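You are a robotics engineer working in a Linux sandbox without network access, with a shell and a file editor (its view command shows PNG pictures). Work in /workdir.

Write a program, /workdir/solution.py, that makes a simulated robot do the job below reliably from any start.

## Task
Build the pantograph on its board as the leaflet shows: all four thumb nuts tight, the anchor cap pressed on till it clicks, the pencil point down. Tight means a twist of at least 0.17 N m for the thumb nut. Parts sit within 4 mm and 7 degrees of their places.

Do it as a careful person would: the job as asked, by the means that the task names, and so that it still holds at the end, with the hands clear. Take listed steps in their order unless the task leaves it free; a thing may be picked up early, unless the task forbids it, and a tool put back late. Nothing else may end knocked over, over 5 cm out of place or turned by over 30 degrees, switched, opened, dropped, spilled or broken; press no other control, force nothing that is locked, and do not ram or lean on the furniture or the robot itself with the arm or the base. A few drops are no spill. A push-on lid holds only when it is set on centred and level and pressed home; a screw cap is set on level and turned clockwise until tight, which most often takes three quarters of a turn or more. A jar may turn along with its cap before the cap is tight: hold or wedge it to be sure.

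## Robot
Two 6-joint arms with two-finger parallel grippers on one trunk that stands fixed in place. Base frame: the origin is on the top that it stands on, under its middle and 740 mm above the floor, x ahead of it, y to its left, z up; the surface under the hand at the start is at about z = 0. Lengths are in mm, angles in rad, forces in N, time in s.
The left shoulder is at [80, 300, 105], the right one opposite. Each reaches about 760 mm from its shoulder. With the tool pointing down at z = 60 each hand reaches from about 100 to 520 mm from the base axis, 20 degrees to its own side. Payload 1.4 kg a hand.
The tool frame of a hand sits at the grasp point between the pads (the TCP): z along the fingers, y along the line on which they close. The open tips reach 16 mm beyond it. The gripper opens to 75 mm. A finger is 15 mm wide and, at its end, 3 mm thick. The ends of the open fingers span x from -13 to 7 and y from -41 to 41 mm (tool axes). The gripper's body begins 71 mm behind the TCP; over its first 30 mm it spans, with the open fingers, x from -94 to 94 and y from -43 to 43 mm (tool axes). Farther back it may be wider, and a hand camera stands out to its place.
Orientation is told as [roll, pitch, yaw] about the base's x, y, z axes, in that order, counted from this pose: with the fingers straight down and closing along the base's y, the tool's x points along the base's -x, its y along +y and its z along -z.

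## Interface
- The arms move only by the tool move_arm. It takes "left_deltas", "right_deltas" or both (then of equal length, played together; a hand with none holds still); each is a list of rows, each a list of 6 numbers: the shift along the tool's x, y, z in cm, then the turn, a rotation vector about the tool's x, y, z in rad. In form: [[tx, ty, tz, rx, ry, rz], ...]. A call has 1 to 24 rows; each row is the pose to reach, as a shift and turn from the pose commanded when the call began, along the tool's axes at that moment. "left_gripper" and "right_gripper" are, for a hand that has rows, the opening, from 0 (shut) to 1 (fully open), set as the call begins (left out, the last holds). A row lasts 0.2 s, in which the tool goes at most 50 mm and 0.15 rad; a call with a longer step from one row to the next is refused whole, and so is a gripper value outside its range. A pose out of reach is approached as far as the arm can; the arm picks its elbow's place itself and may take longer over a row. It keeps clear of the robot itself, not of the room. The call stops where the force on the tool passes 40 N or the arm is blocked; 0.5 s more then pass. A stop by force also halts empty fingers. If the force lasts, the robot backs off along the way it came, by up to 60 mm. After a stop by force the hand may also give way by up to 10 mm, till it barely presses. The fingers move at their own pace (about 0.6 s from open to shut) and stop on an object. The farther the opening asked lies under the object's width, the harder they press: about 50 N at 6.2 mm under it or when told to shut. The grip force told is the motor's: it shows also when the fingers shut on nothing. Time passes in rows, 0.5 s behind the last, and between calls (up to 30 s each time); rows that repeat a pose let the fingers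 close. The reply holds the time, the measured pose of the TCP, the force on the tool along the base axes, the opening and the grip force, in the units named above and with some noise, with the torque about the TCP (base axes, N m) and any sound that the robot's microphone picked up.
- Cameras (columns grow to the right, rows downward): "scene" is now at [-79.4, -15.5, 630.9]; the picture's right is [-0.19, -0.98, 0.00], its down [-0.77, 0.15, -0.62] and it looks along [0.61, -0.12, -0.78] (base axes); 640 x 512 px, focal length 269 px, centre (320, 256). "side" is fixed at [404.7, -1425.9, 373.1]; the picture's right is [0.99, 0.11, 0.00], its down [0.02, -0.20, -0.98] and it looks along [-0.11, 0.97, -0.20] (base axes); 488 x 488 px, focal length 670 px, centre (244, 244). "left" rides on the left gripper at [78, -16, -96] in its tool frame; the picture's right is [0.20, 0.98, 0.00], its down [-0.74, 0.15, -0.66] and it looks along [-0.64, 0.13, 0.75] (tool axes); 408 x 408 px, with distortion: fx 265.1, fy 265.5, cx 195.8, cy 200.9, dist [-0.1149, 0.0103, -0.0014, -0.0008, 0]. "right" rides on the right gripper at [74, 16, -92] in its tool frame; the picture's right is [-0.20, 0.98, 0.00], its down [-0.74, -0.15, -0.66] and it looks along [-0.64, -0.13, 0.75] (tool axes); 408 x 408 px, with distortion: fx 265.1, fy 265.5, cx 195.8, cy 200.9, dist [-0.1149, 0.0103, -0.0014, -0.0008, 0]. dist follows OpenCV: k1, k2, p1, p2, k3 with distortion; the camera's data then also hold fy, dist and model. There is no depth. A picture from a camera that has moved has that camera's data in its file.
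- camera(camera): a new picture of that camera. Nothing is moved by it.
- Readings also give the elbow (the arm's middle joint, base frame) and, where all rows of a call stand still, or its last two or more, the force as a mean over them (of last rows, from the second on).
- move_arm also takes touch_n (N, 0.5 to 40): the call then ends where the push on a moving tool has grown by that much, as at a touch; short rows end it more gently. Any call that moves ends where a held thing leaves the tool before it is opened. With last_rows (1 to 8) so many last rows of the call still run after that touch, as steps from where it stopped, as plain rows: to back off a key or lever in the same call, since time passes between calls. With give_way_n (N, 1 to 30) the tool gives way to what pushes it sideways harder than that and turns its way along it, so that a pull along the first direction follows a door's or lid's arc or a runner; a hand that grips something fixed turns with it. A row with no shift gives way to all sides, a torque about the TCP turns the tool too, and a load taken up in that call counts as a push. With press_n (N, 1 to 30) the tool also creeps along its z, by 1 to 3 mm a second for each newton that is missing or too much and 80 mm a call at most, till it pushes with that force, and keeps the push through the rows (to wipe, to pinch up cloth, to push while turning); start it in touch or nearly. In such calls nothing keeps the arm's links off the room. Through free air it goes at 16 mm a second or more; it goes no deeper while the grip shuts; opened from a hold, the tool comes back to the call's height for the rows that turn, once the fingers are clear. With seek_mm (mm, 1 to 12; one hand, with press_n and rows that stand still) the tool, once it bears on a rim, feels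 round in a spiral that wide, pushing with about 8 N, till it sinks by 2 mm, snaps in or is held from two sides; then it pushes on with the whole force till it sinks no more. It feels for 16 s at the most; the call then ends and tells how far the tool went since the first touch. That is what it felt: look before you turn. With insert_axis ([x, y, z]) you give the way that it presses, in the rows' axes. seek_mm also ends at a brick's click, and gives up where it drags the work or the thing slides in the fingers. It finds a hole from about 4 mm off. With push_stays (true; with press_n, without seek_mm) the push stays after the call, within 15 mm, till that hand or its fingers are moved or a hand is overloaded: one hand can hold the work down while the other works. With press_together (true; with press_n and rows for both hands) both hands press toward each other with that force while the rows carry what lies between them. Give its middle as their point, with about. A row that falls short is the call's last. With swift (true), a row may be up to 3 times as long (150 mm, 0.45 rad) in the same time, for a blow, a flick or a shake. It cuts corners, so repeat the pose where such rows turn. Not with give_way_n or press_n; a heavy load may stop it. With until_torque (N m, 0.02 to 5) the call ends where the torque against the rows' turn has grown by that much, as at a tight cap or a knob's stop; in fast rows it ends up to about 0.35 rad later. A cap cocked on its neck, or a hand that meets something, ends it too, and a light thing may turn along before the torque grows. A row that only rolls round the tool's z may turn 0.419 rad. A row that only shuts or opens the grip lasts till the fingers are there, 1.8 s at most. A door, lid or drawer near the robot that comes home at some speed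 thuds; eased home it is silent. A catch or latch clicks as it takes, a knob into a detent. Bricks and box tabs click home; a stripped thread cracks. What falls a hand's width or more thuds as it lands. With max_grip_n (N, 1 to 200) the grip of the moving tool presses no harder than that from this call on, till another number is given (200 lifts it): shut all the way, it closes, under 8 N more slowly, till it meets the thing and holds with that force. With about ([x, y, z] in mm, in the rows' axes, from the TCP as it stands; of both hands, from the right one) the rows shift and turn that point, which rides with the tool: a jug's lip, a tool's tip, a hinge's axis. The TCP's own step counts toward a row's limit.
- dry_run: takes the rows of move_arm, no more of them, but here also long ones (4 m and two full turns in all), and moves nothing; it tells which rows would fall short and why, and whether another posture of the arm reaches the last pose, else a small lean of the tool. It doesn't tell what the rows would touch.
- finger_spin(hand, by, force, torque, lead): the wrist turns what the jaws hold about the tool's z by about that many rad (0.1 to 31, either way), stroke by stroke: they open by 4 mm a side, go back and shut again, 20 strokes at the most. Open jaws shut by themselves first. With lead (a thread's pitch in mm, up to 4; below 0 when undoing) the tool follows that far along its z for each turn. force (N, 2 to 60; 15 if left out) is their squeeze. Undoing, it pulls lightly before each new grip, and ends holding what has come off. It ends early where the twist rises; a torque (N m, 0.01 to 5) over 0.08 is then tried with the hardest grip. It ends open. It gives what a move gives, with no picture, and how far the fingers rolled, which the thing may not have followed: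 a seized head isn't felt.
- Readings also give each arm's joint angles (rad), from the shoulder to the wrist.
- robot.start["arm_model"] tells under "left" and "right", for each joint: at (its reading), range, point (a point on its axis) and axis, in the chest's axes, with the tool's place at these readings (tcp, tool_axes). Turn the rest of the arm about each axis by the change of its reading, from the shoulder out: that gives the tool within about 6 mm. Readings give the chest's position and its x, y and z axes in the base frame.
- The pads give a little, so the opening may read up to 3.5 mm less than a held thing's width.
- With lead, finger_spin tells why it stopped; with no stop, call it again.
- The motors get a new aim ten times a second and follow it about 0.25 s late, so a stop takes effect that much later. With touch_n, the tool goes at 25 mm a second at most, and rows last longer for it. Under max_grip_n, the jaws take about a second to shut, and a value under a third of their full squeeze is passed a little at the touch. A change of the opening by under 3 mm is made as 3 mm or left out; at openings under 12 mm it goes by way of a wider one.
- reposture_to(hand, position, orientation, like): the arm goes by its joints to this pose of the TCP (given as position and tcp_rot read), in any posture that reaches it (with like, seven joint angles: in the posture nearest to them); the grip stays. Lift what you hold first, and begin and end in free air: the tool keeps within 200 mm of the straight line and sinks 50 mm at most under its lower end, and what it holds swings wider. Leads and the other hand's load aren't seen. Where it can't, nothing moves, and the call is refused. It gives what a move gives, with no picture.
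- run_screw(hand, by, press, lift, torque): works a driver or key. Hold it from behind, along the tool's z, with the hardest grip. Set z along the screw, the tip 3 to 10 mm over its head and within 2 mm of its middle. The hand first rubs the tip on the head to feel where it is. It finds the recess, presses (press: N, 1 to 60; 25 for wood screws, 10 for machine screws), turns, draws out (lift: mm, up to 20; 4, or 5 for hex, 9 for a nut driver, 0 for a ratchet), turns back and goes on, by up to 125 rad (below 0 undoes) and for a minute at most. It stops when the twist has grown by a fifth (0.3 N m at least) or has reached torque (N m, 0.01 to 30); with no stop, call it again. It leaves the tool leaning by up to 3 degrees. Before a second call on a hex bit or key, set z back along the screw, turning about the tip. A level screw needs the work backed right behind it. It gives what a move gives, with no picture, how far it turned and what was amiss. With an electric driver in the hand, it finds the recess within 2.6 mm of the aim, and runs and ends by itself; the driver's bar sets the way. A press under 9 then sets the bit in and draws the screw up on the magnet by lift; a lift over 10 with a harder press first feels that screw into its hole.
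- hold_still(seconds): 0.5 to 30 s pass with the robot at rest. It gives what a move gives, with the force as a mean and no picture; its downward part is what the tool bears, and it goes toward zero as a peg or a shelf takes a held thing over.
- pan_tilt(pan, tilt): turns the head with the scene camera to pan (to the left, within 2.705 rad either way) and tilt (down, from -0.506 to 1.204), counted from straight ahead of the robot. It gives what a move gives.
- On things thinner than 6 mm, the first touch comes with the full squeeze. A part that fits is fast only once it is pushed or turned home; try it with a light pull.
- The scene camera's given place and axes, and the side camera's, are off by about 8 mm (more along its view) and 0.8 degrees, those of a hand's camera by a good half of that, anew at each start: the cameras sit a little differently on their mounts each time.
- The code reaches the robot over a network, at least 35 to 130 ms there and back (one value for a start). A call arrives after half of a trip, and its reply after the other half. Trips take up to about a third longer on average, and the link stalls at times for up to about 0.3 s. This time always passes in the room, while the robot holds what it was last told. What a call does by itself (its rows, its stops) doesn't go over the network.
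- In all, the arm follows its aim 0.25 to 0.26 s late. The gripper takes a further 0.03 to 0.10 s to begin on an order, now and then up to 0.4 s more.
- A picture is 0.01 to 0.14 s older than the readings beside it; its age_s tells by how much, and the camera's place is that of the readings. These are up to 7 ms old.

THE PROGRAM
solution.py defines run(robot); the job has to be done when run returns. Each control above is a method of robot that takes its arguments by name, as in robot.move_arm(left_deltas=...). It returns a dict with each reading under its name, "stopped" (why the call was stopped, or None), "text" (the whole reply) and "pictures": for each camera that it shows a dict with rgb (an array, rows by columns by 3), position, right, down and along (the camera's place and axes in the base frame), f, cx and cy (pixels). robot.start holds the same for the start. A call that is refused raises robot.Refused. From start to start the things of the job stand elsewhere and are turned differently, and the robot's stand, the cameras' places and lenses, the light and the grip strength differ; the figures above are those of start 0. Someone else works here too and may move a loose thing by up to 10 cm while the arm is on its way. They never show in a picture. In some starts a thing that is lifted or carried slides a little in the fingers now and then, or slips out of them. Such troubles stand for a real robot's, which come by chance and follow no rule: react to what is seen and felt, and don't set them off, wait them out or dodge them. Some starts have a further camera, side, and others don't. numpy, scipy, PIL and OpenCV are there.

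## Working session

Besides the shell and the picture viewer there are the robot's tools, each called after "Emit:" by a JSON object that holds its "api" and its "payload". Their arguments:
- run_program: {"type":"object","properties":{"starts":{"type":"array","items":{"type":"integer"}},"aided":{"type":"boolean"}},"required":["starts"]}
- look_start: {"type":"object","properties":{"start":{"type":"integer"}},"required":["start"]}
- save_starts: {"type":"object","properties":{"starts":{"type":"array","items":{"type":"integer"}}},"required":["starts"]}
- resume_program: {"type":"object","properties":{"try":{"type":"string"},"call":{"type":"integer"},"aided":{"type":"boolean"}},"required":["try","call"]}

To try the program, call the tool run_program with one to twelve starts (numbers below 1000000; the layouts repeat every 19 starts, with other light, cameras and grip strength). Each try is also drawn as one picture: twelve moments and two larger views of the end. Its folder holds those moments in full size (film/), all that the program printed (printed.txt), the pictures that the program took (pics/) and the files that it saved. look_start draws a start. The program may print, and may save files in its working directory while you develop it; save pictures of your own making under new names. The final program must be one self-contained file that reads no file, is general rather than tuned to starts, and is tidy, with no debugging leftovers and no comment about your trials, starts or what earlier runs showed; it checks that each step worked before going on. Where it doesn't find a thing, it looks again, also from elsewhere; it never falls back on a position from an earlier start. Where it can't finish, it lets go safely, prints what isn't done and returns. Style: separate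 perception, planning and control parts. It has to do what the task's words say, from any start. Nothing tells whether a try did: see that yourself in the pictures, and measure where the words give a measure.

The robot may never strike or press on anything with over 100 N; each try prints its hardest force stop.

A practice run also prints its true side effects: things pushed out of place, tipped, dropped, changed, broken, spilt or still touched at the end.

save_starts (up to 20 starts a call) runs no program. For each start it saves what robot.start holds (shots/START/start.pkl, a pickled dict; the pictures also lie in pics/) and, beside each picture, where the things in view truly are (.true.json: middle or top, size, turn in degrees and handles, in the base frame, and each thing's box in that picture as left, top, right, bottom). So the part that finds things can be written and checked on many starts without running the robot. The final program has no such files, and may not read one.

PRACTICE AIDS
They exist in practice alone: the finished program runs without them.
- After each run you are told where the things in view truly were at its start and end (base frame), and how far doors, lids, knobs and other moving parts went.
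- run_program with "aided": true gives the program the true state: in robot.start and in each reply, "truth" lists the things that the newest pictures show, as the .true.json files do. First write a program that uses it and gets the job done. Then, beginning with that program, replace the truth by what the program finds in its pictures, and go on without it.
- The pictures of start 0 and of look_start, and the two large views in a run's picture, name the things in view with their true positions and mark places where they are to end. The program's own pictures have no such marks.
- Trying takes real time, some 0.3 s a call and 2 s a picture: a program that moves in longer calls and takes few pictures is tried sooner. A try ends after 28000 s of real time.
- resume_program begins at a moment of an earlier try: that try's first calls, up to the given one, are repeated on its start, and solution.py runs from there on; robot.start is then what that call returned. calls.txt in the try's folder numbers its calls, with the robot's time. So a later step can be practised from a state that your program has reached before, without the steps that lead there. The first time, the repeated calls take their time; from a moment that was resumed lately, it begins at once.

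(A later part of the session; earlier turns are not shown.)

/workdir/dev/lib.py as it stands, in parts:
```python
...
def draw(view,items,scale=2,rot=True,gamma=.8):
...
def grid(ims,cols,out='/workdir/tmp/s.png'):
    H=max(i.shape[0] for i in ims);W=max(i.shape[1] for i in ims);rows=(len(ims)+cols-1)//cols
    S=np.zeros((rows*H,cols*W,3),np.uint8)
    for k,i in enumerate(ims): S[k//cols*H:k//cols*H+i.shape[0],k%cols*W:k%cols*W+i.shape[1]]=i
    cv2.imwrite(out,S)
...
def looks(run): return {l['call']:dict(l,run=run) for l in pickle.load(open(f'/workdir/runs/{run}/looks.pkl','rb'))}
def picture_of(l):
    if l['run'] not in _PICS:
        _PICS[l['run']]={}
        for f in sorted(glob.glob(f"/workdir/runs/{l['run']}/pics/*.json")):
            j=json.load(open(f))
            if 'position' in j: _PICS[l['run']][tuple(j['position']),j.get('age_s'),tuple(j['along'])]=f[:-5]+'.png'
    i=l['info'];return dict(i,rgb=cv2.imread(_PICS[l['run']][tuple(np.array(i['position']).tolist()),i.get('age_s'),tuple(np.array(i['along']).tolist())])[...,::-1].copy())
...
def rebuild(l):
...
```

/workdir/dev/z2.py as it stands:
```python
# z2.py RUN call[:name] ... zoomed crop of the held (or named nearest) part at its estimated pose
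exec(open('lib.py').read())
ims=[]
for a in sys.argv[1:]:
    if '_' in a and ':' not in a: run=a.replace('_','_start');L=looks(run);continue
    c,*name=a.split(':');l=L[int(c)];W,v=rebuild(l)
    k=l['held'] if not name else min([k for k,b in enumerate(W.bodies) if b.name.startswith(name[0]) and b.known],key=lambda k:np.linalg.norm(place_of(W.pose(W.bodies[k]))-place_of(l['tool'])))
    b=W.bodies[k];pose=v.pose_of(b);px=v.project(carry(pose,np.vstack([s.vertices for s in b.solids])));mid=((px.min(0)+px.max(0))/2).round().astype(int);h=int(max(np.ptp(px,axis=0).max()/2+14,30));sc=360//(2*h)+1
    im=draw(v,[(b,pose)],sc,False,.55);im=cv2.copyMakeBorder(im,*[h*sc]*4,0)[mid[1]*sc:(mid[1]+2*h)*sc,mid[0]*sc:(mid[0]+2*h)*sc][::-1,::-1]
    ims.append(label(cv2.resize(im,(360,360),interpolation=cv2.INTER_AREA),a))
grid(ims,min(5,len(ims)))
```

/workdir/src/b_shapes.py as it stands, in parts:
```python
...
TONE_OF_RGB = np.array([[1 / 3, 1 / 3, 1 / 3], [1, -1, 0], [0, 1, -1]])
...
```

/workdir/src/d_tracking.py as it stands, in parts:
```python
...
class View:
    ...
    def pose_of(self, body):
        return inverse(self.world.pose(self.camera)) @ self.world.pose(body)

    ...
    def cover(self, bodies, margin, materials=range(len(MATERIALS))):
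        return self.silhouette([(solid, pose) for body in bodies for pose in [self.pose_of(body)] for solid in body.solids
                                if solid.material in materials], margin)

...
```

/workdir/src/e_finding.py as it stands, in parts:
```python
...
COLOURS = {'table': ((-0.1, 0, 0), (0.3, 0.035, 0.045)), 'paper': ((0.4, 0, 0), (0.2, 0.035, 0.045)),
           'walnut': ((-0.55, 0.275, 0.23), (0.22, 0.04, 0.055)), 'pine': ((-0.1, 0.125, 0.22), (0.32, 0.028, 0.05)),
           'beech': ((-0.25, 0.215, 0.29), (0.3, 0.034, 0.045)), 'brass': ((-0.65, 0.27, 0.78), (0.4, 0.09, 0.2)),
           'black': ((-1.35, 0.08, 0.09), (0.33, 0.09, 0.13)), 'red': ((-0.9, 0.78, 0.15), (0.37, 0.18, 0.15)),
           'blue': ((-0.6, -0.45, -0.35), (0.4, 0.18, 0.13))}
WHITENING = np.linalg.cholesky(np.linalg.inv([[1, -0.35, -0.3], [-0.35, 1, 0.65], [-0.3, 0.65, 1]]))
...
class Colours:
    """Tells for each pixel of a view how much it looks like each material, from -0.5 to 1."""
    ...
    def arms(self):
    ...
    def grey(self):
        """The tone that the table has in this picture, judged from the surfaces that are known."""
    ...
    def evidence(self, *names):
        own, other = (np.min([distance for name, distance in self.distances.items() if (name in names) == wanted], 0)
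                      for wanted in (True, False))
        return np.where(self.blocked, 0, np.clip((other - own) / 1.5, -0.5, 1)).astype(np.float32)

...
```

View /workdir/tmp/s.png

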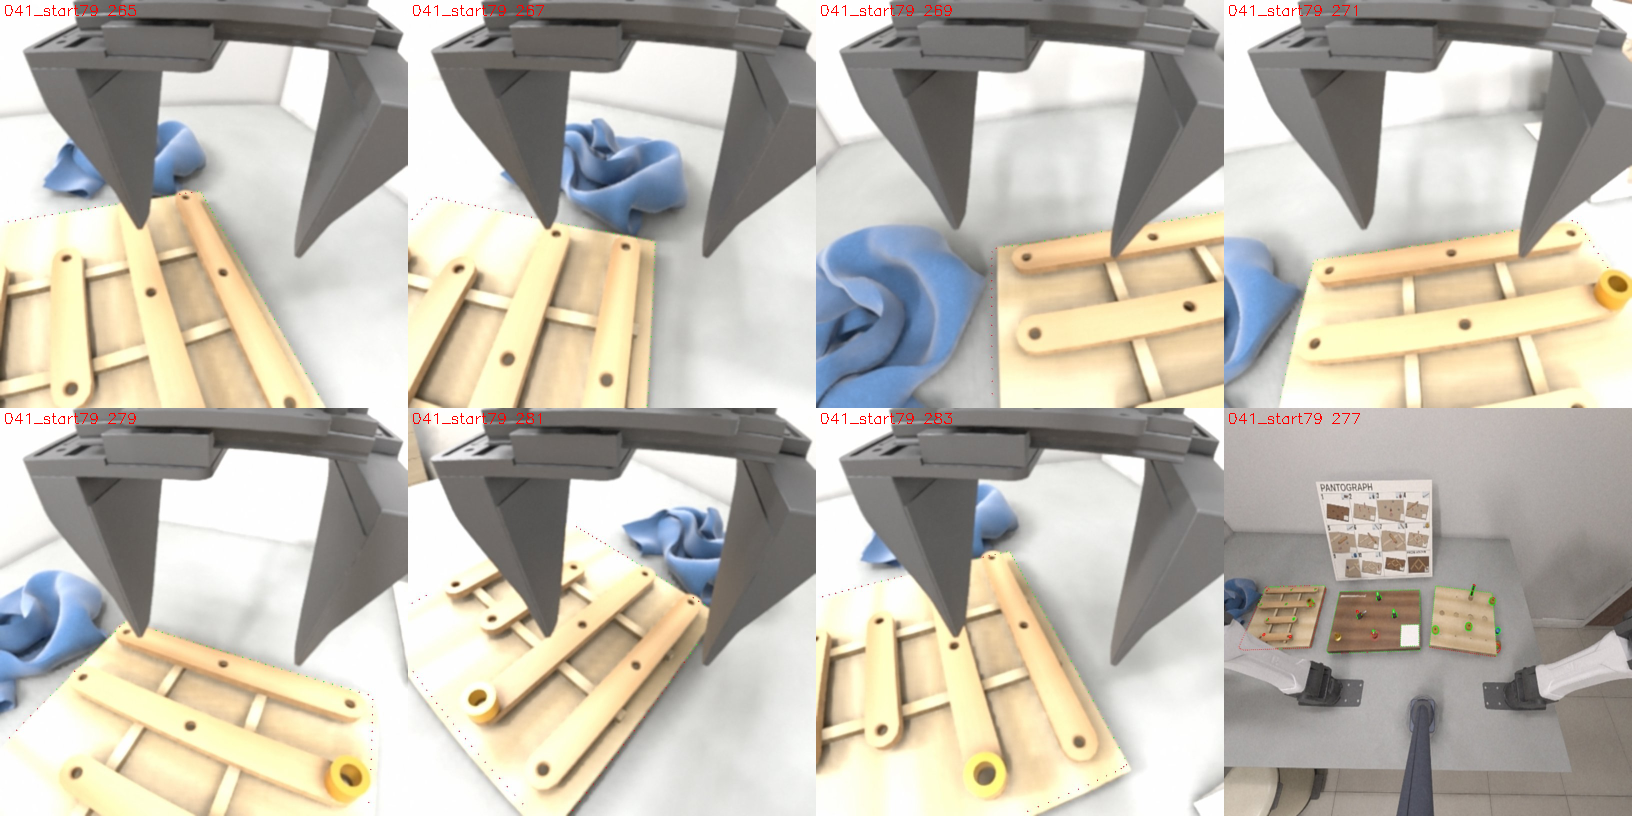

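```bash
cd /workdir/dev; cat > x1.py <<'EOF'
import glob,cv2,numpy as np,os
for run in sorted(glob.glob('/workdir/runs/03[2-9]_*')+glob.glob('/workdir/runs/041_*')):
    out=[]
    for cam in('left','right','scene'):
        fs=sorted(glob.glob(f'{run}/pics/*_{cam}.png'))
        if len(fs)<3: continue
        fs=fs[::max(1,len(fs)//25)]
        st=[]
        for f in fs:
            im=cv2.imread(f)[...,::-1].astype(float)
            st.append(((im[...,0]>=250).mean(),im.mean(),np.median(im[350:,150:260]),*(np.median(im[350:,150:260].reshape(-1,3),0))))
        st=np.array(st);out.append(f'{cam[0]} n{len(fs):2d} clip {np.median(st[:,0]):.2f}/{st[:,0].max():.2f} mean {np.median(st[:,1]):3.0f}({st[:,1].std():2.0f}) grip {np.median(st[:,2]):3.0f}({st[:,2].std():2.0f})')
    if out: print(os.path.basename(run).ljust(12),' | '.join(out))
EOF
python3 x1.py; ls /workdir/shots | wc -l; ls /workdir/shots | tr '\n' ' '
```

```text
032_start0   l n26 clip 0.00/0.08 mean 113( 7) grip  44(12) | r n27 clip 0.00/0.00 mean 109(12) grip  44( 6) | s n 3 clip 0.01/0.02 mean 159( 1) grip 170( 4)
032_start1   l n28 clip 0.02/0.13 mean 125(10) grip  61( 8) | r n30 clip 0.02/0.10 mean 122(15) grip  62(10) | s n 4 clip 0.00/0.00 mean 144( 1) grip 154( 5)
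032_start12  l n32 clip 0.01/0.05 mean 105( 9) grip  40( 6) | r n26 clip 0.00/0.01 mean  88( 9) grip  41( 4)
032_start17  l n29 clip 0.01/0.06 mean 117( 7) grip  41( 8) | r n27 clip 0.00/0.04 mean 100( 8) grip  36( 5) | s n10 clip 0.00/0.01 mean 131( 2) grip 135(12)
032_start3   l n27 clip 0.01/0.07 mean 111( 9) grip  43( 3) | r n28 clip 0.00/0.06 mean 120(11) grip  44(12) | s n 4 clip 0.01/0.02 mean 142( 3) grip 161( 9)
032_start5   l n26 clip 0.00/0.00 mean  95(10) grip  44( 5) | r n26 clip 0.00/0.04 mean 108(10) grip  47( 7) | s n 4 clip 0.00/0.00 mean 127( 1) grip 130(11)
033_start12  l n 3 clip 0.02/0.03 mean 121(11) grip  42( 5) | r n30 clip 0.00/0.00 mean  99( 8) grip  39( 5) | s n 4 clip 0.00/0.00 mean 119( 1) grip 122( 1)
033_start14  l n22 clip 0.00/0.02 mean 110(12) grip  40(10) | r n36 clip 0.01/0.09 mean 121( 9) grip  48( 9) | s n 4 clip 0.00/0.02 mean 149( 2) grip 166( 3)
033_start15  l n29 clip 0.02/0.13 mean 128( 9) grip  58( 7) | r n26 clip 0.00/0.01 mean 102( 8) grip  30( 5) | s n25 clip 0.00/0.00 mean 129( 3) grip 141(14)
033_start16  l n 3 clip 0.00/0.00 mean 106( 5) grip  44( 2) | r n32 clip 0.00/0.03 mean 113(10) grip  49( 5) | s n 3 clip 0.00/0.00 mean 143( 2) grip 157( 4)
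033_start2   l n27 clip 0.00/0.02 mean  99( 8) grip  42( 7) | r n37 clip 0.00/0.02 mean  99( 8) grip  41( 8) | s n 5 clip 0.00/0.01 mean 129( 3) grip 146( 5)
033_start3   l n36 clip 0.01/0.21 mean 108(11) grip  43( 6) | r n33 clip 0.00/0.06 mean 112( 8) grip  39(10) | s n 7 clip 0.01/0.02 mean 144( 3) grip 156( 9)
033_start8   l n26 clip 0.00/0.02 mean  95( 8) grip  33( 6) | r n26 clip 0.00/0.02 mean 103( 6) grip  38( 6) | s n 5 clip 0.00/0.01 mean 131( 2) grip 118(18)
033_start9   l n26 clip 0.00/0.12 mean 118( 7) grip  42( 3) | r n30 clip 0.00/0.13 mean 123(11) grip  34(10)
034_start1   l n28 clip 0.04/0.13 mean 126(11) grip  60( 8) | r n28 clip 0.01/0.08 mean 127(12) grip  55( 7) | s n 3 clip 0.00/0.00 mean 144( 2) grip 151( 5)
034_start17  l n29 clip 0.01/0.05 mean 114(12) grip  42( 9) | r n26 clip 0.00/0.01 mean  97(10) grip  36( 6) | s n12 clip 0.00/0.01 mean 131( 2) grip 135(11)
035_start1   l n13 clip 0.01/0.14 mean 139( 7) grip  55( 8) | r n15 clip 0.00/0.05 mean 132( 6) grip  58( 8) | s n 3 clip 0.00/0.00 mean 144( 2) grip 151( 5)
035_start15  l n15 clip 0.02/0.05 mean 131(13) grip  52(13) | r n13 clip 0.00/0.00 mean 103( 5) grip  41( 9) | s n 5 clip 0.00/0.00 mean 130( 3) grip 141(13)
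035_start2   l n13 clip 0.00/0.02 mean 100( 8) grip  36( 9) | r n29 clip 0.00/0.04 mean 100( 8) grip  34(11) | s n 3 clip 0.00/0.01 mean 129( 2) grip 146( 4)
035_start20  l n13 clip 0.00/0.01 mean 115( 8) grip  47( 7) | r n15 clip 0.00/0.00 mean 108( 6) grip  51( 5) | s n 4 clip 0.00/0.00 mean 138( 2) grip 149( 2)
037_start12  l n33 clip 0.01/0.05 mean 108( 9) grip  41( 5) | r n25 clip 0.00/0.00 mean  89(11) grip  40( 5) | s n 3 clip 0.00/0.00 mean 119( 1) grip 121( 0)
037_start14  l n25 clip 0.00/0.00 mean 101( 9) grip  49( 7) | r n25 clip 0.01/0.08 mean 118(11) grip  53( 9) | s n11 clip 0.00/0.02 mean 149( 1) grip 165( 3)
037_start17  l n33 clip 0.01/0.06 mean 115(13) grip  44( 6) | r n26 clip 0.00/0.01 mean  95(10) grip  36( 4) | s n 7 clip 0.00/0.01 mean 134( 2) grip 129(12)
037_start2   l n26 clip 0.00/0.00 mean  92(11) grip  42( 6) | r n30 clip 0.00/0.04 mean  98( 8) grip  44( 9) | s n 3 clip 0.00/0.01 mean 129( 1) grip 146( 4)
037_start5   l n26 clip 0.00/0.00 mean  94(11) grip  44( 5) | r n28 clip 0.00/0.01 mean 106( 8) grip  46( 7) | s n 5 clip 0.00/0.00 mean 128( 2) grip 125(10)
037_start9   l n27 clip 0.01/0.08 mean 114(11) grip  43( 5) | r n31 clip 0.01/0.05 mean 125( 9) grip  38(10) | s n 3 clip 0.01/0.01 mean 156( 1) grip 132( 5)
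039_start57  l n27 clip 0.00/0.09 mean 108(10) grip  34(10) | r n28 clip 0.00/0.07 mean 109(10) grip  42( 6) | s n 3 clip 0.00/0.00 mean 136( 1) grip 152( 4)
039_start58  l n28 clip 0.00/0.01 mean 102( 9) grip  50( 5) | r n27 clip 0.00/0.02 mean  97(11) grip  42( 6) | s n 4 clip 0.00/0.00 mean 125( 2) grip 137( 2)
039_start61  l n26 clip 0.00/0.00 mean  97(13) grip  42( 6) | r n29 clip 0.00/0.04 mean 115(12) grip  39( 8) | s n 5 clip 0.02/0.04 mean 161( 2) grip 164( 7)
039_start63  l n27 clip 0.00/0.03 mean 104( 7) grip  42( 5) | r n27 clip 0.00/0.02 mean 103(13) grip  47( 7) | s n 3 clip 0.00/0.00 mean 122( 1) grip 128( 1)
039_start64  l n31 clip 0.04/0.20 mean 134(16) grip  60(11) | r n27 clip 0.03/0.13 mean 130(14) grip  54(10) | s n 4 clip 0.02/0.04 mean 163( 2) grip 160( 7)
039_start65  l n28 clip 0.02/0.08 mean 117(11) grip  52( 7) | r n27 clip 0.00/0.08 mean 120(11) grip  48( 8) | s n 4 clip 0.00/0.01 mean 142( 3) grip 145(11)
039_start67  l n29 clip 0.03/0.09 mean 116(11) grip  60( 7) | r n29 clip 0.00/0.07 mean 110(11) grip  46( 8) | s n 3 clip 0.00/0.00 mean 135( 2) grip 144( 4)
039_start68  l n27 clip 0.00/0.05 mean 112(13) grip  43( 6) | r n28 clip 0.00/0.01 mean 105(10) grip  36( 8) | s n 3 clip 0.00/0.00 mean 125( 1) grip 123( 4)
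039_start70  l n27 clip 0.00/0.06 mean 121(11) grip  49( 5) | r n27 clip 0.00/0.04 mean 111(12) grip  38(10) | s n 5 clip 0.02/0.03 mean 157( 1) grip 153( 9)
039_start72  l n27 clip 0.01/0.14 mean 107(12) grip  50( 7) | r n33 clip 0.02/0.11 mean 126(10) grip  55( 6) | s n 8 clip 0.00/0.01 mean 146( 1) grip 142( 5)
039_start73  l n30 clip 0.00/0.13 mean 132(10) grip  66(12) | r n29 clip 0.01/0.06 mean 115(10) grip  51( 7) | s n15 clip 0.00/0.03 mean 160( 2) grip 177( 2)
039_start75  l n29 clip 0.00/0.03 mean 115( 8) grip  55( 6) | r n27 clip 0.01/0.06 mean 115(13) grip  52( 7) | s n 3 clip 0.02/0.04 mean 158( 2) grip 160( 2)
041_start76  l n25 clip 0.00/0.00 mean  91(10) grip  35( 8) | r n27 clip 0.00/0.05 mean 105(14) grip  48( 7) | s n 4 clip 0.00/0.00 mean 130( 0) grip 146( 0)
041_start77  l n26 clip 0.00/0.02 mean  94( 8) grip  46( 7) | r n30 clip 0.00/0.03 mean 109(12) grip  50( 9) | s n 6 clip 0.00/0.00 mean 133( 2) grip 146( 5)
041_start78  l n26 clip 0.00/0.02 mean 108(12) grip  47( 6) | r n28 clip 0.00/0.03 mean 112( 9) grip  38( 9) | s n 4 clip 0.00/0.01 mean 144( 1) grip 154( 3)
041_start79  l n26 clip 0.29/0.45 mean 172( 9) grip  83(11) | r n26 clip 0.00/0.04 mean 102(12) grip  42(10) | s n13 clip 0.00/0.00 mean 137( 3) grip 152( 2)
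041_start81  l n27 clip 0.01/0.07 mean 109(12) grip  48( 8) | r n26 clip 0.00/0.00 mean 109( 9) grip  44( 7) | s n 5 clip 0.00/0.00 mean 139( 2) grip 154( 8)
041_start83  l n27 clip 0.03/0.12 mean 127( 8) grip  56( 7) | r n27 clip 0.00/0.00 mean 102( 9) grip  41( 6) | s n 4 clip 0.00/0.01 mean 144( 2) grip 158( 5)
041_start85  l n27 clip 0.00/0.01 mean  91(11) grip  38( 5) | r n30 clip 0.00/0.04 mean 103( 6) grip  32( 7) | s n 4 clip 0.00/0.00 mean 125( 1) grip 119( 5)
041_start86  l n28 clip 0.00/0.05 mean 111(10) grip  50( 8) | r n29 clip 0.01/0.07 mean 113(14) grip  42( 7) | s n 4 clip 0.00/0.01 mean 140( 2) grip 146( 5)
041_start88  l n28 clip 0.00/0.04 mean 113( 9) grip  38( 4) | r n27 clip 0.00/0.05 mean 117(10) grip  47( 6) | s n 5 clip 0.03/0.04 mean 161( 1) grip 152(15)
041_start90  l n28 clip 0.01/0.08 mean 118(10) grip  50( 8) | r n28 clip 0.00/0.00 mean 100( 8) grip  40( 4) | s n 8 clip 0.00/0.00 mean 137( 2) grip 148( 5)
041_start92  l n30 clip 0.00/0.04 mean 108( 8) grip  50( 6) | r n26 clip 0.00/0.03 mean 104(14) grip  48( 6) | s n 3 clip 0.00/0.00 mean 143( 1) grip 156( 3)
041_start93  l n25 clip 0.00/0.01 mean  93( 8) grip  39( 6) | r n27 clip 0.00/0.00 mean  93(11) grip  38( 6) | s n 5 clip 0.00/0.00 mean 124( 2) grip 122( 7)
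19
0 1 10 11 12 13 14 15 16 17 18 2 3 4 5 6 7 8 9 
```

Emit:
{"api": "save_starts", "payload": {"starts": [200,201,202,203,204,205,206,207,208,209,210,211,212,213,214,215,216,217,218,219]}}

```text
shots/200: start.pkl, pics/000_scene.true.json, pics/000_right.true.json, pics/000_left.true.json, pics/000_side.true.json
shots/201: start.pkl, pics/000_scene.true.json, pics/000_right.true.json, pics/000_left.true.json, pics/000_side.true.json
shots/202: start.pkl, pics/000_scene.true.json, pics/000_right.true.json, pics/000_left.true.json, pics/000_side.true.json
shots/203: start.pkl, pics/000_scene.true.json, pics/000_right.true.json, pics/000_left.true.json, pics/000_side.true.json
shots/204: start.pkl, pics/000_scene.true.json, pics/000_right.true.json, pics/000_left.true.json, pics/000_side.true.json
shots/205: start.pkl, pics/000_scene.true.json, pics/000_right.true.json, pics/000_left.true.json, pics/000_side.true.json
shots/206: start.pkl, pics/000_scene.true.json, pics/000_right.true.json, pics/000_left.true.json, pics/000_side.true.json
shots/207: start.pkl, pics/000_scene.true.json, pics/000_right.true.json, pics/000_left.true.json, pics/000_side.true.json
shots/208: start.pkl, pics/000_scene.true.json, pics/000_right.true.json, pics/000_left.true.json, pics/000_side.true.json
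shots/209: start.pkl, pics/000_scene.true.json, pics/000_right.true.json, pics/000_left.true.json, pics/000_side.true.json
shots/210: start.pkl, pics/000_scene.true.json, pics/000_right.true.json, pics/000_left.true.json, pics/000_side.true.json
shots/211: start.pkl, pics/000_scene.true.json, pics/000_right.true.json, pics/000_left.true.json, pics/000_side.true.json
shots/212: start.pkl, pics/000_scene.true.json, pics/000_right.true.json, pics/000_left.true.json, pics/000_side.true.json
shots/213: start.pkl, pics/000_scene.true.json, pics/000_right.true.json, pics/000_left.true.json, pics/000_side.true.json
shots/214: start.pkl, pics/000_scene.true.json, pics/000_right.true.json, pics/000_left.true.json, pics/000_side.true.json
shots/215: start.pkl, pics/000_scene.true.json, pics/000_right.true.json, pics/000_left.true.json, pics/000_side.true.json
shots/216: start.pkl, pics/000_scene.true.json, pics/000_right.true.json, pics/000_left.true.json, pics/000_side.true.json
shots/217: start.pkl, pics/000_scene.true.json, pics/000_right.true.json, pics/000_left.true.json, pics/000_side.true.json
shots/218: start.pkl, pics/000_scene.true.json, pics/000_right.true.json, pics/000_left.true.json, pics/000_side.true.json
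shots/219: start.pkl, pics/000_scene.true.json, pics/000_right.true.json, pics/000_left.true.json, pics/000_side.true.json
```

```bash
cd /workdir/dev; cp -r ../src ../old/src_ctx12; python3 z2.py 041_79 31:black 33:black 37:black 40:black 44 48 50 63 75 103 && echo ok
```

```text
ok
```

View /workdir/tmp/s.png

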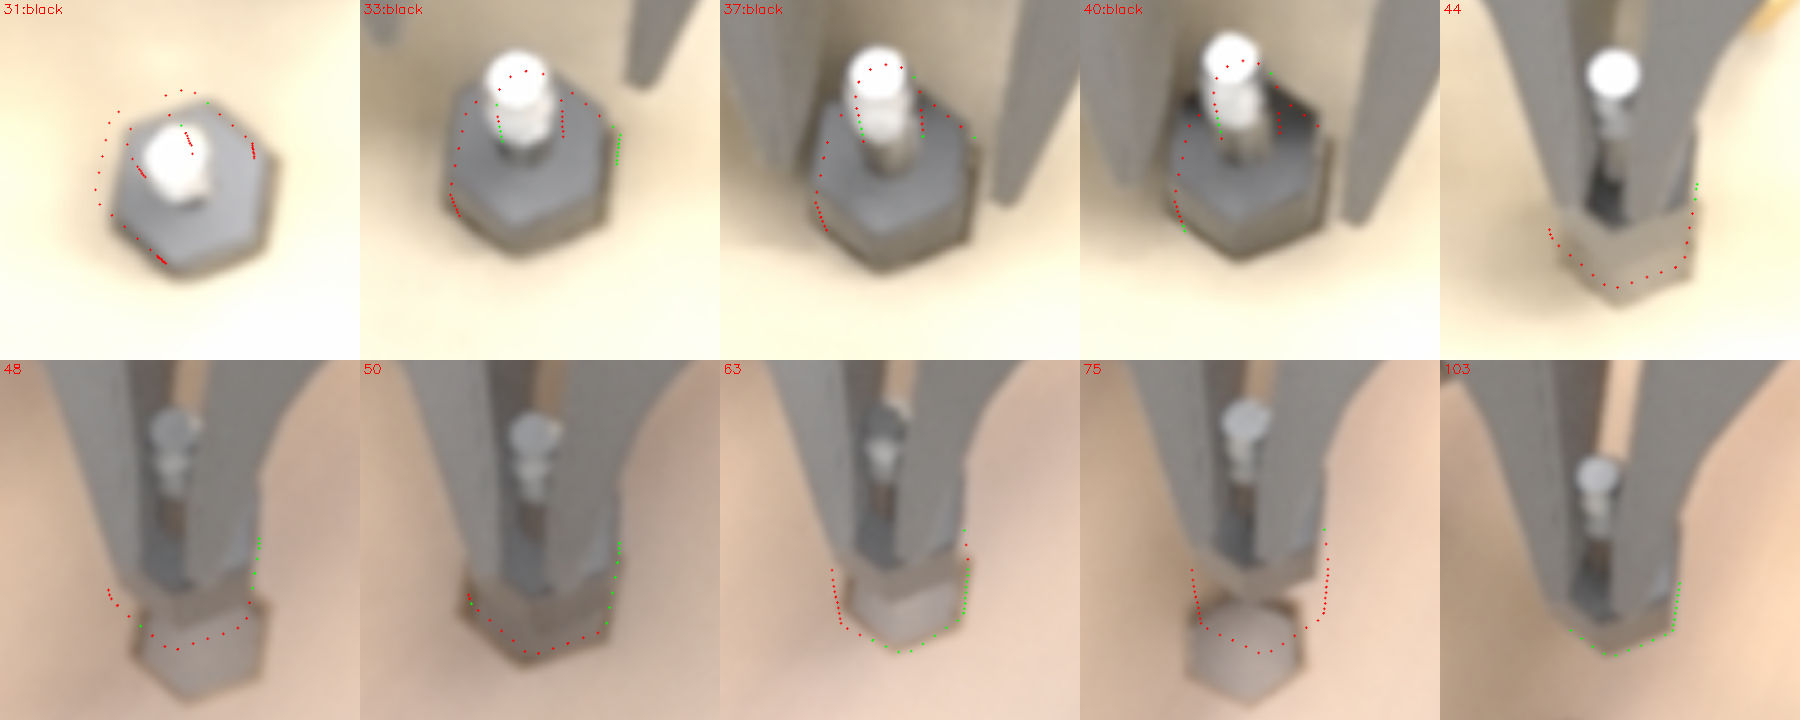

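Emit:
{"api": "save_starts", "payload": {"starts": [220,221,222,223,224,225,226,227,228,229,230,231,232,233,234,235,236,237,238,239]}}

```text
shots/220: start.pkl, pics/000_scene.true.json, pics/000_right.true.json, pics/000_left.true.json, pics/000_side.true.json
shots/221: start.pkl, pics/000_scene.true.json, pics/000_right.true.json, pics/000_left.true.json, pics/000_side.true.json
shots/222: start.pkl, pics/000_scene.true.json, pics/000_right.true.json, pics/000_left.true.json, pics/000_side.true.json
shots/223: start.pkl, pics/000_scene.true.json, pics/000_right.true.json, pics/000_left.true.json, pics/000_side.true.json
shots/224: start.pkl, pics/000_scene.true.json, pics/000_right.true.json, pics/000_left.true.json, pics/000_side.true.json
shots/225: start.pkl, pics/000_scene.true.json, pics/000_right.true.json, pics/000_left.true.json, pics/000_side.true.json
shots/226: start.pkl, pics/000_scene.true.json, pics/000_right.true.json, pics/000_left.true.json, pics/000_side.true.json
shots/227: start.pkl, pics/000_scene.true.json, pics/000_right.true.json, pics/000_left.true.json, pics/000_side.true.json
shots/228: start.pkl, pics/000_scene.true.json, pics/000_right.true.json, pics/000_left.true.json, pics/000_side.true.json
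shots/229: start.pkl, pics/000_scene.true.json, pics/000_right.true.json, pics/000_left.true.json, pics/000_side.true.json
shots/230: start.pkl, pics/000_scene.true.json, pics/000_right.true.json, pics/000_left.true.json, pics/000_side.true.json
shots/231: start.pkl, pics/000_scene.true.json, pics/000_right.true.json, pics/000_left.true.json, pics/000_side.true.json
shots/232: start.pkl, pics/000_scene.true.json, pics/000_right.true.json, pics/000_left.true.json, pics/000_side.true.json
shots/233: start.pkl, pics/000_scene.true.json, pics/000_right.true.json, pics/000_left.true.json, pics/000_side.true.json
shots/234: start.pkl, pics/000_scene.true.json, pics/000_right.true.json, pics/000_left.true.json, pics/000_side.true.json
shots/235: start.pkl, pics/000_scene.true.json, pics/000_right.true.json, pics/000_left.true.json, pics/000_side.true.json
shots/236: start.pkl, pics/000_scene.true.json, pics/000_right.true.json, pics/000_left.true.json, pics/000_side.true.json
shots/237: start.pkl, pics/000_scene.true.json, pics/000_right.true.json, pics/000_left.true.json, pics/000_side.true.json
shots/238: start.pkl, pics/000_scene.true.json, pics/000_right.true.json, pics/000_left.true.json, pics/000_side.true.json
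shots/239: start.pkl, pics/000_scene.true.json, pics/000_right.true.json, pics/000_left.true.json, pics/000_side.true.json
```

Emit:
{"api": "save_starts", "payload": {"starts": [240,241,242,243,244,245,246,247,248,249,250,251,252,253,254,255,256,257,258,259]}}

```text
shots/240: start.pkl, pics/000_scene.true.json, pics/000_right.true.json, pics/000_left.true.json, pics/000_side.true.json
shots/241: start.pkl, pics/000_scene.true.json, pics/000_right.true.json, pics/000_left.true.json, pics/000_side.true.json
shots/242: start.pkl, pics/000_scene.true.json, pics/000_right.true.json, pics/000_left.true.json, pics/000_side.true.json
shots/243: start.pkl, pics/000_scene.true.json, pics/000_right.true.json, pics/000_left.true.json, pics/000_side.true.json
shots/244: start.pkl, pics/000_scene.true.json, pics/000_right.true.json, pics/000_left.true.json, pics/000_side.true.json
shots/245: start.pkl, pics/000_scene.true.json, pics/000_right.true.json, pics/000_left.true.json, pics/000_side.true.json
shots/246: start.pkl, pics/000_scene.true.json, pics/000_right.true.json, pics/000_left.true.json, pics/000_side.true.json
shots/247: start.pkl, pics/000_scene.true.json, pics/000_right.true.json, pics/000_left.true.json, pics/000_side.true.json
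shots/248: start.pkl, pics/000_scene.true.json, pics/000_right.true.json, pics/000_left.true.json, pics/000_side.true.json
shots/249: start.pkl, pics/000_scene.true.json, pics/000_right.true.json, pics/000_left.true.json, pics/000_side.true.json
shots/250: start.pkl, pics/000_scene.true.json, pics/000_right.true.json, pics/000_left.true.json, pics/000_side.true.json
shots/251: start.pkl, pics/000_scene.true.json, pics/000_right.true.json, pics/000_left.true.json, pics/000_side.true.json
shots/252: start.pkl, pics/000_scene.true.json, pics/000_right.true.json, pics/000_left.true.json, pics/000_side.true.json
shots/253: start.pkl, pics/000_scene.true.json, pics/000_right.true.json, pics/000_left.true.json, pics/000_side.true.json
shots/254: start.pkl, pics/000_scene.true.json, pics/000_right.true.json, pics/000_left.true.json, pics/000_side.true.json
shots/255: start.pkl, pics/000_scene.true.json, pics/000_right.true.json, pics/000_left.true.json, pics/000_side.true.json
shots/256: start.pkl, pics/000_scene.true.json, pics/000_right.true.json, pics/000_left.true.json, pics/000_side.true.json
shots/257: start.pkl, pics/000_scene.true.json, pics/000_right.true.json, pics/000_left.true.json, pics/000_side.true.json
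shots/258: start.pkl, pics/000_scene.true.json, pics/000_right.true.json, pics/000_left.true.json, pics/000_side.true.json
shots/259: start.pkl, pics/000_scene.true.json, pics/000_right.true.json, pics/000_left.true.json, pics/000_side.true.json
```

```bash
cd /workdir/dev; cat > x2.py <<'EOF'
import glob,cv2,numpy as np,os
rows=[]
for d in glob.glob('/workdir/shots/*'):
    for cam in('left','right','scene'):
        im=cv2.imread(f'{d}/pics/000_{cam}.png')[...,::-1].astype(float)
        lap=cv2.Laplacian(im.mean(-1),-1)
        rows.append((im.mean(),(im.max(-1)>=250).mean(),os.path.basename(d),cam,np.median(np.abs(lap)),np.log(im.mean((0,1)))@[1,-1,0],np.log(im.mean((0,1)))@[0,1,-1]))
for sel in(('left','right'),('scene',)):
    r=sorted(x for x in rows if x[3] in sel)
    print(sel,len(r),np.percentile([x[0] for x in r],[0,2,10,50,90,98,100]).round())
    for x in r[:5]+r[-10:]: print('  %.0f clip %.2f %s %s noise %.1f cast %.2f %.2f'%x)
    print('noise',np.percentile([x[4] for x in r],[0,2,10,50,90,98,100]).round(1),'cast',np.percentile([x[5] for x in r],[0,50,100]).round(2),np.percentile([x[6] for x in r],[0,50,100]).round(2))
r=sorted(x for x in rows if x[3]!='scene')
ims=[cv2.putText(cv2.resize(cv2.imread(f'/workdir/shots/{x[2]}/pics/000_{x[3]}.png')[::-1,::-1],(300,300),interpolation=cv2.INTER_AREA),x[2]+x[3],(3,15),0,.5,(0,0,255)) for x in r[:4]+r[-8:]]
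cv2.imwrite('/workdir/tmp/s.png',np.vstack([np.hstack(ims[:6]),np.hstack(ims[6:])]))
EOF
python3 x2.py; python3 -c "
import cv2
for c in ('left','right'):
    im=cv2.imread('/workdir/runs/041_start79/pics/000_%s.png'%c);print(im.mean())"
```

```text
('left', 'right') 158 [ 79.  94. 101. 115. 134. 145. 157.]
  79 clip 0.00 6 left noise 4.7 cast 0.04 0.13
  90 clip 0.00 217 left noise 4.3 cast 0.08 0.11
  92 clip 0.00 236 right noise 3.0 cast 0.03 0.07
  94 clip 0.00 8 left noise 1.7 cast 0.11 0.15
  96 clip 0.00 258 left noise 3.3 cast 0.07 0.17
  139 clip 0.03 246 left noise 3.0 cast 0.06 0.10
  140 clip 0.01 202 right noise 2.0 cast -0.02 -0.01
  141 clip 0.07 245 left noise 2.3 cast 0.09 0.11
  143 clip 0.01 1 right noise 4.7 cast 0.03 0.06
  144 clip 0.01 228 right noise 1.7 cast 0.01 0.07
  145 clip 0.09 233 right noise 4.7 cast 0.02 0.07
  145 clip 0.05 15 left noise 3.7 cast -0.01 0.06
  146 clip 0.03 234 right noise 3.3 cast 0.02 0.08
  151 clip 0.16 246 right noise 5.3 cast 0.06 0.09
  157 clip 0.19 256 right noise 2.0 cast 0.04 0.10
noise [1.3 1.7 2.  3.  4.7 5.3 5.7] cast [-0.07  0.05  0.15] [-0.01  0.1   0.21]
('scene',) 79 [109. 117. 121. 133. 153. 161. 162.]
  109 clip 0.00 258 scene noise 2.7 cast 0.01 0.06
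  117 clip 0.00 232 scene noise 4.0 cast -0.01 -0.01
  117 clip 0.00 240 scene noise 3.7 cast 0.03 0.06
  118 clip 0.00 216 scene noise 6.0 cast 0.08 0.10
  118 clip 0.00 218 scene noise 3.0 cast -0.03 -0.02
  153 clip 0.02 243 scene noise 2.3 cast -0.02 0.04
  153 clip 0.02 246 scene noise 4.3 cast 0.01 0.00
  154 clip 0.03 10 scene noise 2.0 cast 0.04 0.03
  154 clip 0.03 250 scene noise 3.7 cast 0.10 0.11
  155 clip 0.01 234 scene noise 2.7 cast 0.03 0.09
  158 clip 0.04 9 scene noise 3.3 cast -0.08 0.01
  160 clip 0.02 0 scene noise 4.7 cast 0.01 0.08
  160 clip 0.04 211 scene noise 5.7 cast -0.12 -0.07
  161 clip 0.05 238 scene noise 2.7 cast -0.01 0.05
  162 clip 0.04 7 scene noise 4.0 cast 0.03 0.01
noise [1.7 1.7 2.  3.3 5.3 5.8 6. ] cast [-0.12  0.01  0.1 ] [-0.07  0.03  0.11]
180.10954120210175
121.48478950403691
```

```bash
cd /workdir/dev; cat hooks.py; cat > x3.py <<'EOF'
exec(open('lib.py').read())
L=looks('041_start79');ims=[]
for c in(31,148):
    W,v=rebuild(L[c]);b=[b for b in W.bodies if b.name=='pivot board'][0]
    ims.append(draw(v,[(b,v.pose_of(b))],2,True,2.2))
grid(ims,2)
im=picture_of(L[31])['rgb'];print(np.bincount(im[...,0].ravel(),minlength=256)[225:]);print(np.bincount(im[...,2].ravel(),minlength=256)[225:])
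EOF
python3 x3.py
```

```text
# ---------------------------------------------------------------- development hooks
import pickle, sys, time, os
np.set_printoptions(precision=2, suppress=True, linewidth=200)
DEV = dict(t=0.0, n=0, fits=[], calls=0, moves=[], draw=True, t0=time.process_time())
def say(*a):
    with open('log.txt', 'a') as f: print('%6.1f c%d' % (DEV['t'], DEV['calls']), *a, file=f)
def tell(*a):
    say(*a); print('%.0f' % DEV['t'], *a, flush=True)
class Counting:
    def __init__(s, robot): s.r = robot; s.start = robot.start; s.Refused = robot.Refused
    def __getattr__(s, name):
        f = getattr(s.r, name)
        def call(**k):
            o = f(**k); DEV['calls'] += 1
            if 't' in o: DEV['t'] = o['t']
            if 'truth' in o: DEV['truth'] = o['truth']
            DEV['last'] = o
            return o
        return call
def log_move(hand, before, chunk):
    DEV['moves'].append((DEV['t'], hand.name, before[0], before[1], np.array(chunk), hand.joints.copy(), np.r_[hand.reply[hand.name + '_contact_force'], hand.reply[hand.name + '_torque']]))
    if hand.reply['stopped']: say('STOPPED', hand.reply['stopped'])
def log_fit(view, body, pose, cov, fit):
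    DEV['fits'].append((body, pose, cov, fit))
def overlay(view, items, scale=2):
    im = (255 * (((view.image - 10) / 255).clip(0, 1)) ** .8).astype(np.uint8)[..., ::-1]
    im = cv2.resize(im, None, fx=scale, fy=scale, interpolation=cv2.INTER_CUBIC)
    for body, pose in items:
        o = Outline(view, body, pose)
        if len(o.points) < 1: continue
        seen, found, off, n = o.measure(pose, 2); px = o.trace(pose)[0]
        for p, s, f, d in zip(px, seen, found, off):
            if s: cv2.circle(im, tuple((((p + .5) * scale - .5) * 8).round().astype(int).tolist()), 6, (0, 255, 0) if f and abs(d) < .9 else (0, 0, 255), -1, shift=3)
    return im[::-1, ::-1].copy() if im.shape[0] == im.shape[1] else im
def log_look(bench, hand):
    DEV['n'] += 1
    txt = []; view = bench.view
    W = bench.world; ix = W.bodies.index
    DEV.setdefault('looks', []).append(dict(call=DEV['calls'], info=view.info, cam=ix(view.camera), hand=hand and hand.name, tool=hand and hand.tool, held=hand and hand.held and ix(hand.held),
        bodies=[(b.name, W.pose(b) if b.known else None, ix(b.parent) if isinstance(b.parent, Body) else None) for b in W.bodies],
        fits=[(ix(b), p, c, f.pose, f.support, f.expected) for b, p, c, f in DEV['fits']], truth=DEV.get('truth')))
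    for body, pose, cov, fit in DEV['fits']:
        if fit.expected > 8:
            d = twist_of(inverse(pose) @ fit.pose)
            txt.append('%s%s %.0f q%.2f d%.1f/%.0f' % ('' if fit.good else '!', body.name.replace('pantograph ', '').replace(' ', '_'), fit.expected, fit.quality, np.linalg.norm(d[:3]), 1000 * np.linalg.norm(d[3:])))
    shown = list(dict.fromkeys([f[0] for f in DEV['fits'] if f[0].known] + ([] if hand else [p for p in bench.parts if p.known])))
    DEV['fits'] = []
    say('  look %d %s:' % (DEV['calls'], hand.name[0] if hand else 's'), '; '.join(txt))
    if DEV['draw']:
        cv2.imwrite('o%04d.jpg' % DEV['calls'], overlay(view, [(b, view.pose_of(b)) for b in shown]), [cv2.IMWRITE_JPEG_QUALITY, 85])
def log_guesses(bench, guesses):
    say('  guesses', len(guesses), guesses and guesses[0].part.kind.is_bar and guesses[0].ends, ' | '.join('%.2f %s%.0f z%.0f %s' % (g.score, 'S' if g.steady else 'u', tilt_of(g.pose) / DEG, carry(g.pose, g.part.kind.skin)[:, 2].min(), g.dev) for g in guesses[:4]).replace('np.float64', ''))
TRUE_NAME = {'black pivot': 'pivot', 'pencil': 'thick pencil'}
def truth_of(bench, part, truth=None):
    """the nearest true thing of this kind, and its offset from the estimate (relative to the nearest board seen)"""
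    tr = truth or DEV.get('truth', []); c = [t for t in tr if t['name'] == TRUE_NAME.get(part.name, part.name)]
    if not c or not part.known: return None
    sk = carry(bench.pose(part), part.kind.skin); mid = (sk.min(0) + sk.max(0)) / 2
    bs = [(b, t) for b in bench.boards for t in tr if t['name'] == b.name]
    if bs:
        b, t = min(bs, key=lambda bt: apart(place_of(bt[0].pose), mid))
        mid = carry(shift(*t['centre'][:2], 0) @ turn(Z * t['yaw'] * DEG) @ inverse(b.pose), mid)
    t = min(c, key=lambda t: apart(t['centre'], mid))
    return 'true-est %s low %.1f/%.1f tilt %s/%.0f' % ((np.array(t['centre'][:2]) - mid[:2]).round(1), t['foot_top_z'][0], sk[:, 2].min(), t['tilt'], tilt_of(bench.pose(part)) / DEG)
def true_offsets(name, site):
    tr = DEV.get('truth', []); b = [t for t in tr if t['name'] == 'pantograph board']
    if not b: return None
    B = shift(*b[0]['centre'][:2], 0) @ turn(Z * b[0]['yaw'] * DEG); p = carry(B, [*SITES[site], 0])
    c = [t for t in tr if t['name'] == TRUE_NAME.get(name, name)]
    if not c: return None
    t = min(c, key=lambda t: np.linalg.norm(np.array(t['centre'][:2]) - p[:2]))
    return 'true off %s z %s tilt %s yaw %s board %s %s' % ((np.array(t['centre'][:2]) - p[:2]).round(1), t['foot_top_z'], t['tilt'], t['yaw'] - b[0]['yaw'], b[0]['centre'][:2], b[0]['yaw'])
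class _P(pickle.Pickler):
    def persistent_id(s, o):
        if isinstance(o, Counting): return ('robot',)
        if isinstance(o, type) and globals().get(o.__name__) is o and o.__module__ == __name__: return ('class', o.__name__)
class _U(pickle.Unpickler):
    def persistent_load(s, p): return s.robot if p[0] == 'robot' else globals()[p[1]]
def checkpoint(state):
    with open('state%d.pkl' % DEV['calls'], 'wb') as f: _P(f).dump((state, DEV['calls'], DEV['t']))
    pickle.dump(DEV['moves'], open('moves.pkl', 'wb')); pickle.dump(DEV.get('looks'), open('looks.pkl', 'wb'))
    say('CHECKPOINT', DEV['calls'], 'cpu %.0f' % (time.process_time() - DEV['t0']))
def restore(robot, path):
    u = _U(open(path, 'rb')); u.robot = robot; state, DEV['calls'], DEV['t'] = u.load()
    bench = state if isinstance(state, Bench) else state.bench
    for p in bench.parts: p.solids = KINDS[p.name].solids
    bench.board.solids, bench.rack.solids, bench.tray.solids = board_solids(), rack_solids(), tray_solids()
    for h in bench.hands:
        h.palm.solids = palm_solids()
        for f, s in zip(h.fingers, (1, -1)): f.solids = finger_solids(s)
    return state
def probe(bench, hand, nut):
    if not os.path.exists('/workdir/tmp/probe'): return
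    path = hand.arc(hand.tool, bench.middle(nut), -4 * DEG, 0.035); aims = hand.leading(path); q = hand.joints[5]; hand.send(aims + aims[-1:] * 2)
    tell('PROBE Tz', hand.reply[hand.name + '_torque'][2], 'lag %.0f turned %.1f' % ((hand.aim - hand.joints)[5] * 1e3, (hand.joints[5] - q) / DEG))

import traceback
def log_mishap(m):
    if not isinstance(m, Setback): tell(traceback.format_exc()[-700:])
    tell('SETBACK', str(m)[:110])
[  692   577   624   566   551   561   590   589   639   741   772   802   879   855   859   911   888   877   746   675   728   731   761   871   862   789   892   937  2999 18533 62954]
[  905   904  1029  1035  1227  1253  1277  1328  1291  1164  1133  1218  1209  1260  1165  1066  1013   977  1036  1007  1042   916  1004  1082   984   951  1007  1235  2358 10289 27891]
```

View /workdir/tmp/s.png

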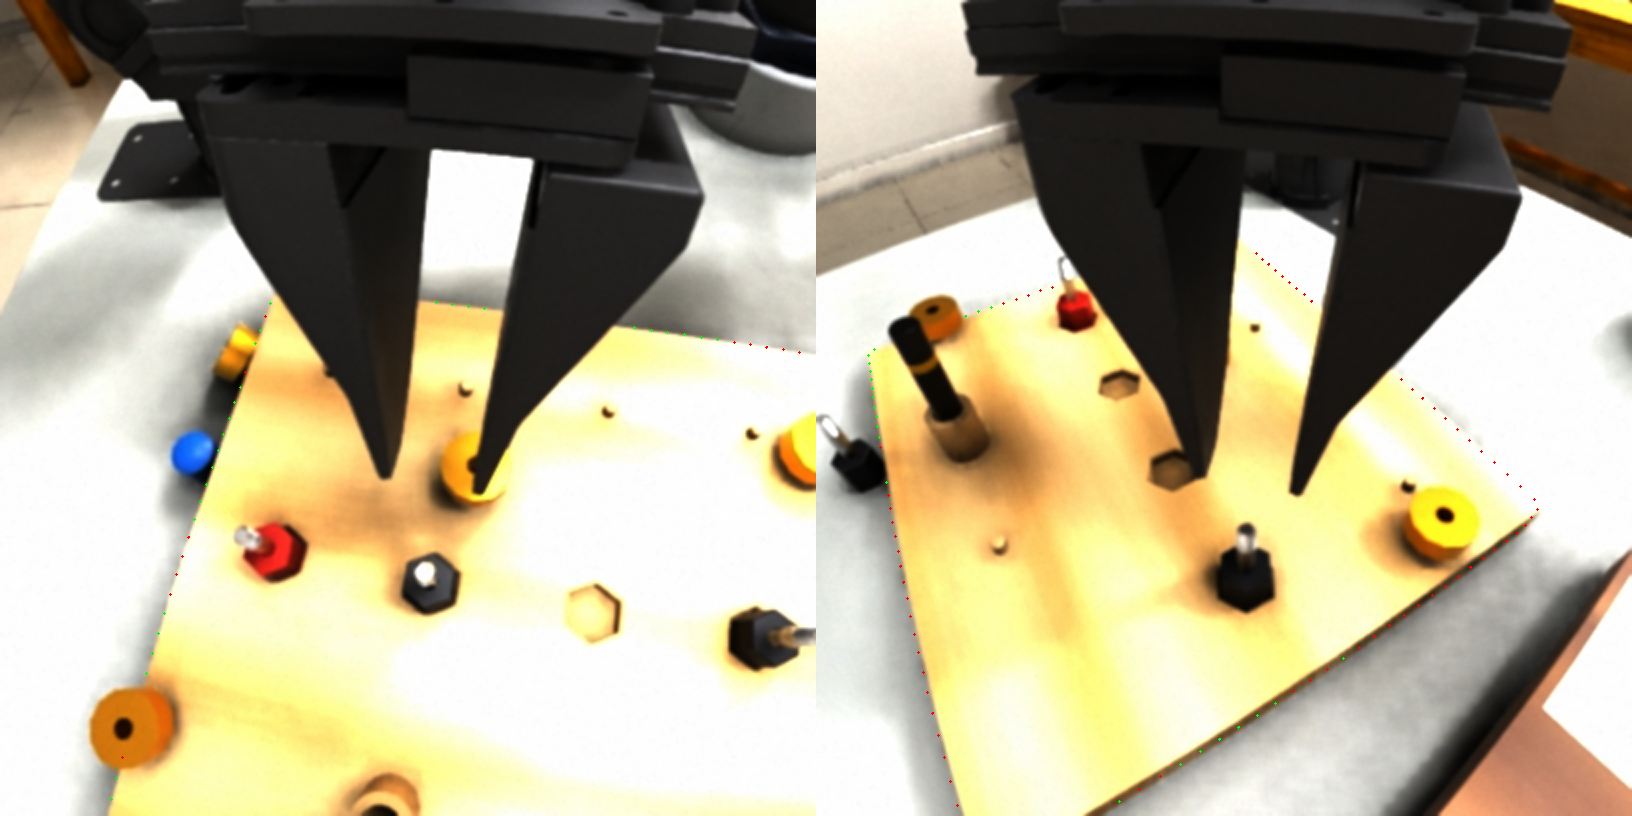

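```bash
cd /workdir/dev; cat > x4.py <<'EOF'
exec(open('lib.py').read())
import re
class Colours2(Colours):
    def __init__(self, view):
        self.view, world = view, view.world
        self.blocked = view.hidden | view.cover([body for body in world.bodies if body.known and body.name in ('stand', 'leaflet')], 2) | self.arms()
        tones = view.tones - self.grey();clipped=view.image>258
        self.distances={}
        for name,(mean,sigma) in COLOURS.items():
            misfit=(tones-mean)/sigma@WHITENING
            axes=TONE_OF_RGB.T/sigma@WHITENING
            some=clipped.any(-1);m=misfit[some];c=clipped[some];more=np.zeros_like(m)
            for _ in range(8):
                for k,axis in enumerate(axes):
                    more[:,k]=np.maximum(more[:,k]-(m+more@axes)@axis/(axis@axis),0)*c[:,k]
            misfit[some]+=more@axes
            self.distances[name]=np.square(misfit).sum(-1)/2+np.log(sigma).sum()
L=looks('041_start79');ims=[]
def show(e): return cv2.applyColorMap(((e+1)*127).astype(np.uint8),cv2.COLORMAP_JET)[::-1,::-1]
rows=[[],[],[]]
for c in(265,269,279,281,289):
    W,v=rebuild(L[c]);a,b=Colours(v),Colours2(v);print(a.grey())
    rows[0].append(draw(v,[],1,True,2));rows[1].append(show(a.evidence('beech')));rows[2].append(show(b.evidence('beech')))
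grid([cv2.resize(i,(340,340)) for r in rows for i in r],5)
EOF
python3 x4.py
```

```text
[5.45 0.   0.03]
[5.41 0.01 0.03]
[ 5.56 -0.03  0.02]
[ 5.61 -0.02  0.  ]
[ 5.53 -0.01  0.03]
```

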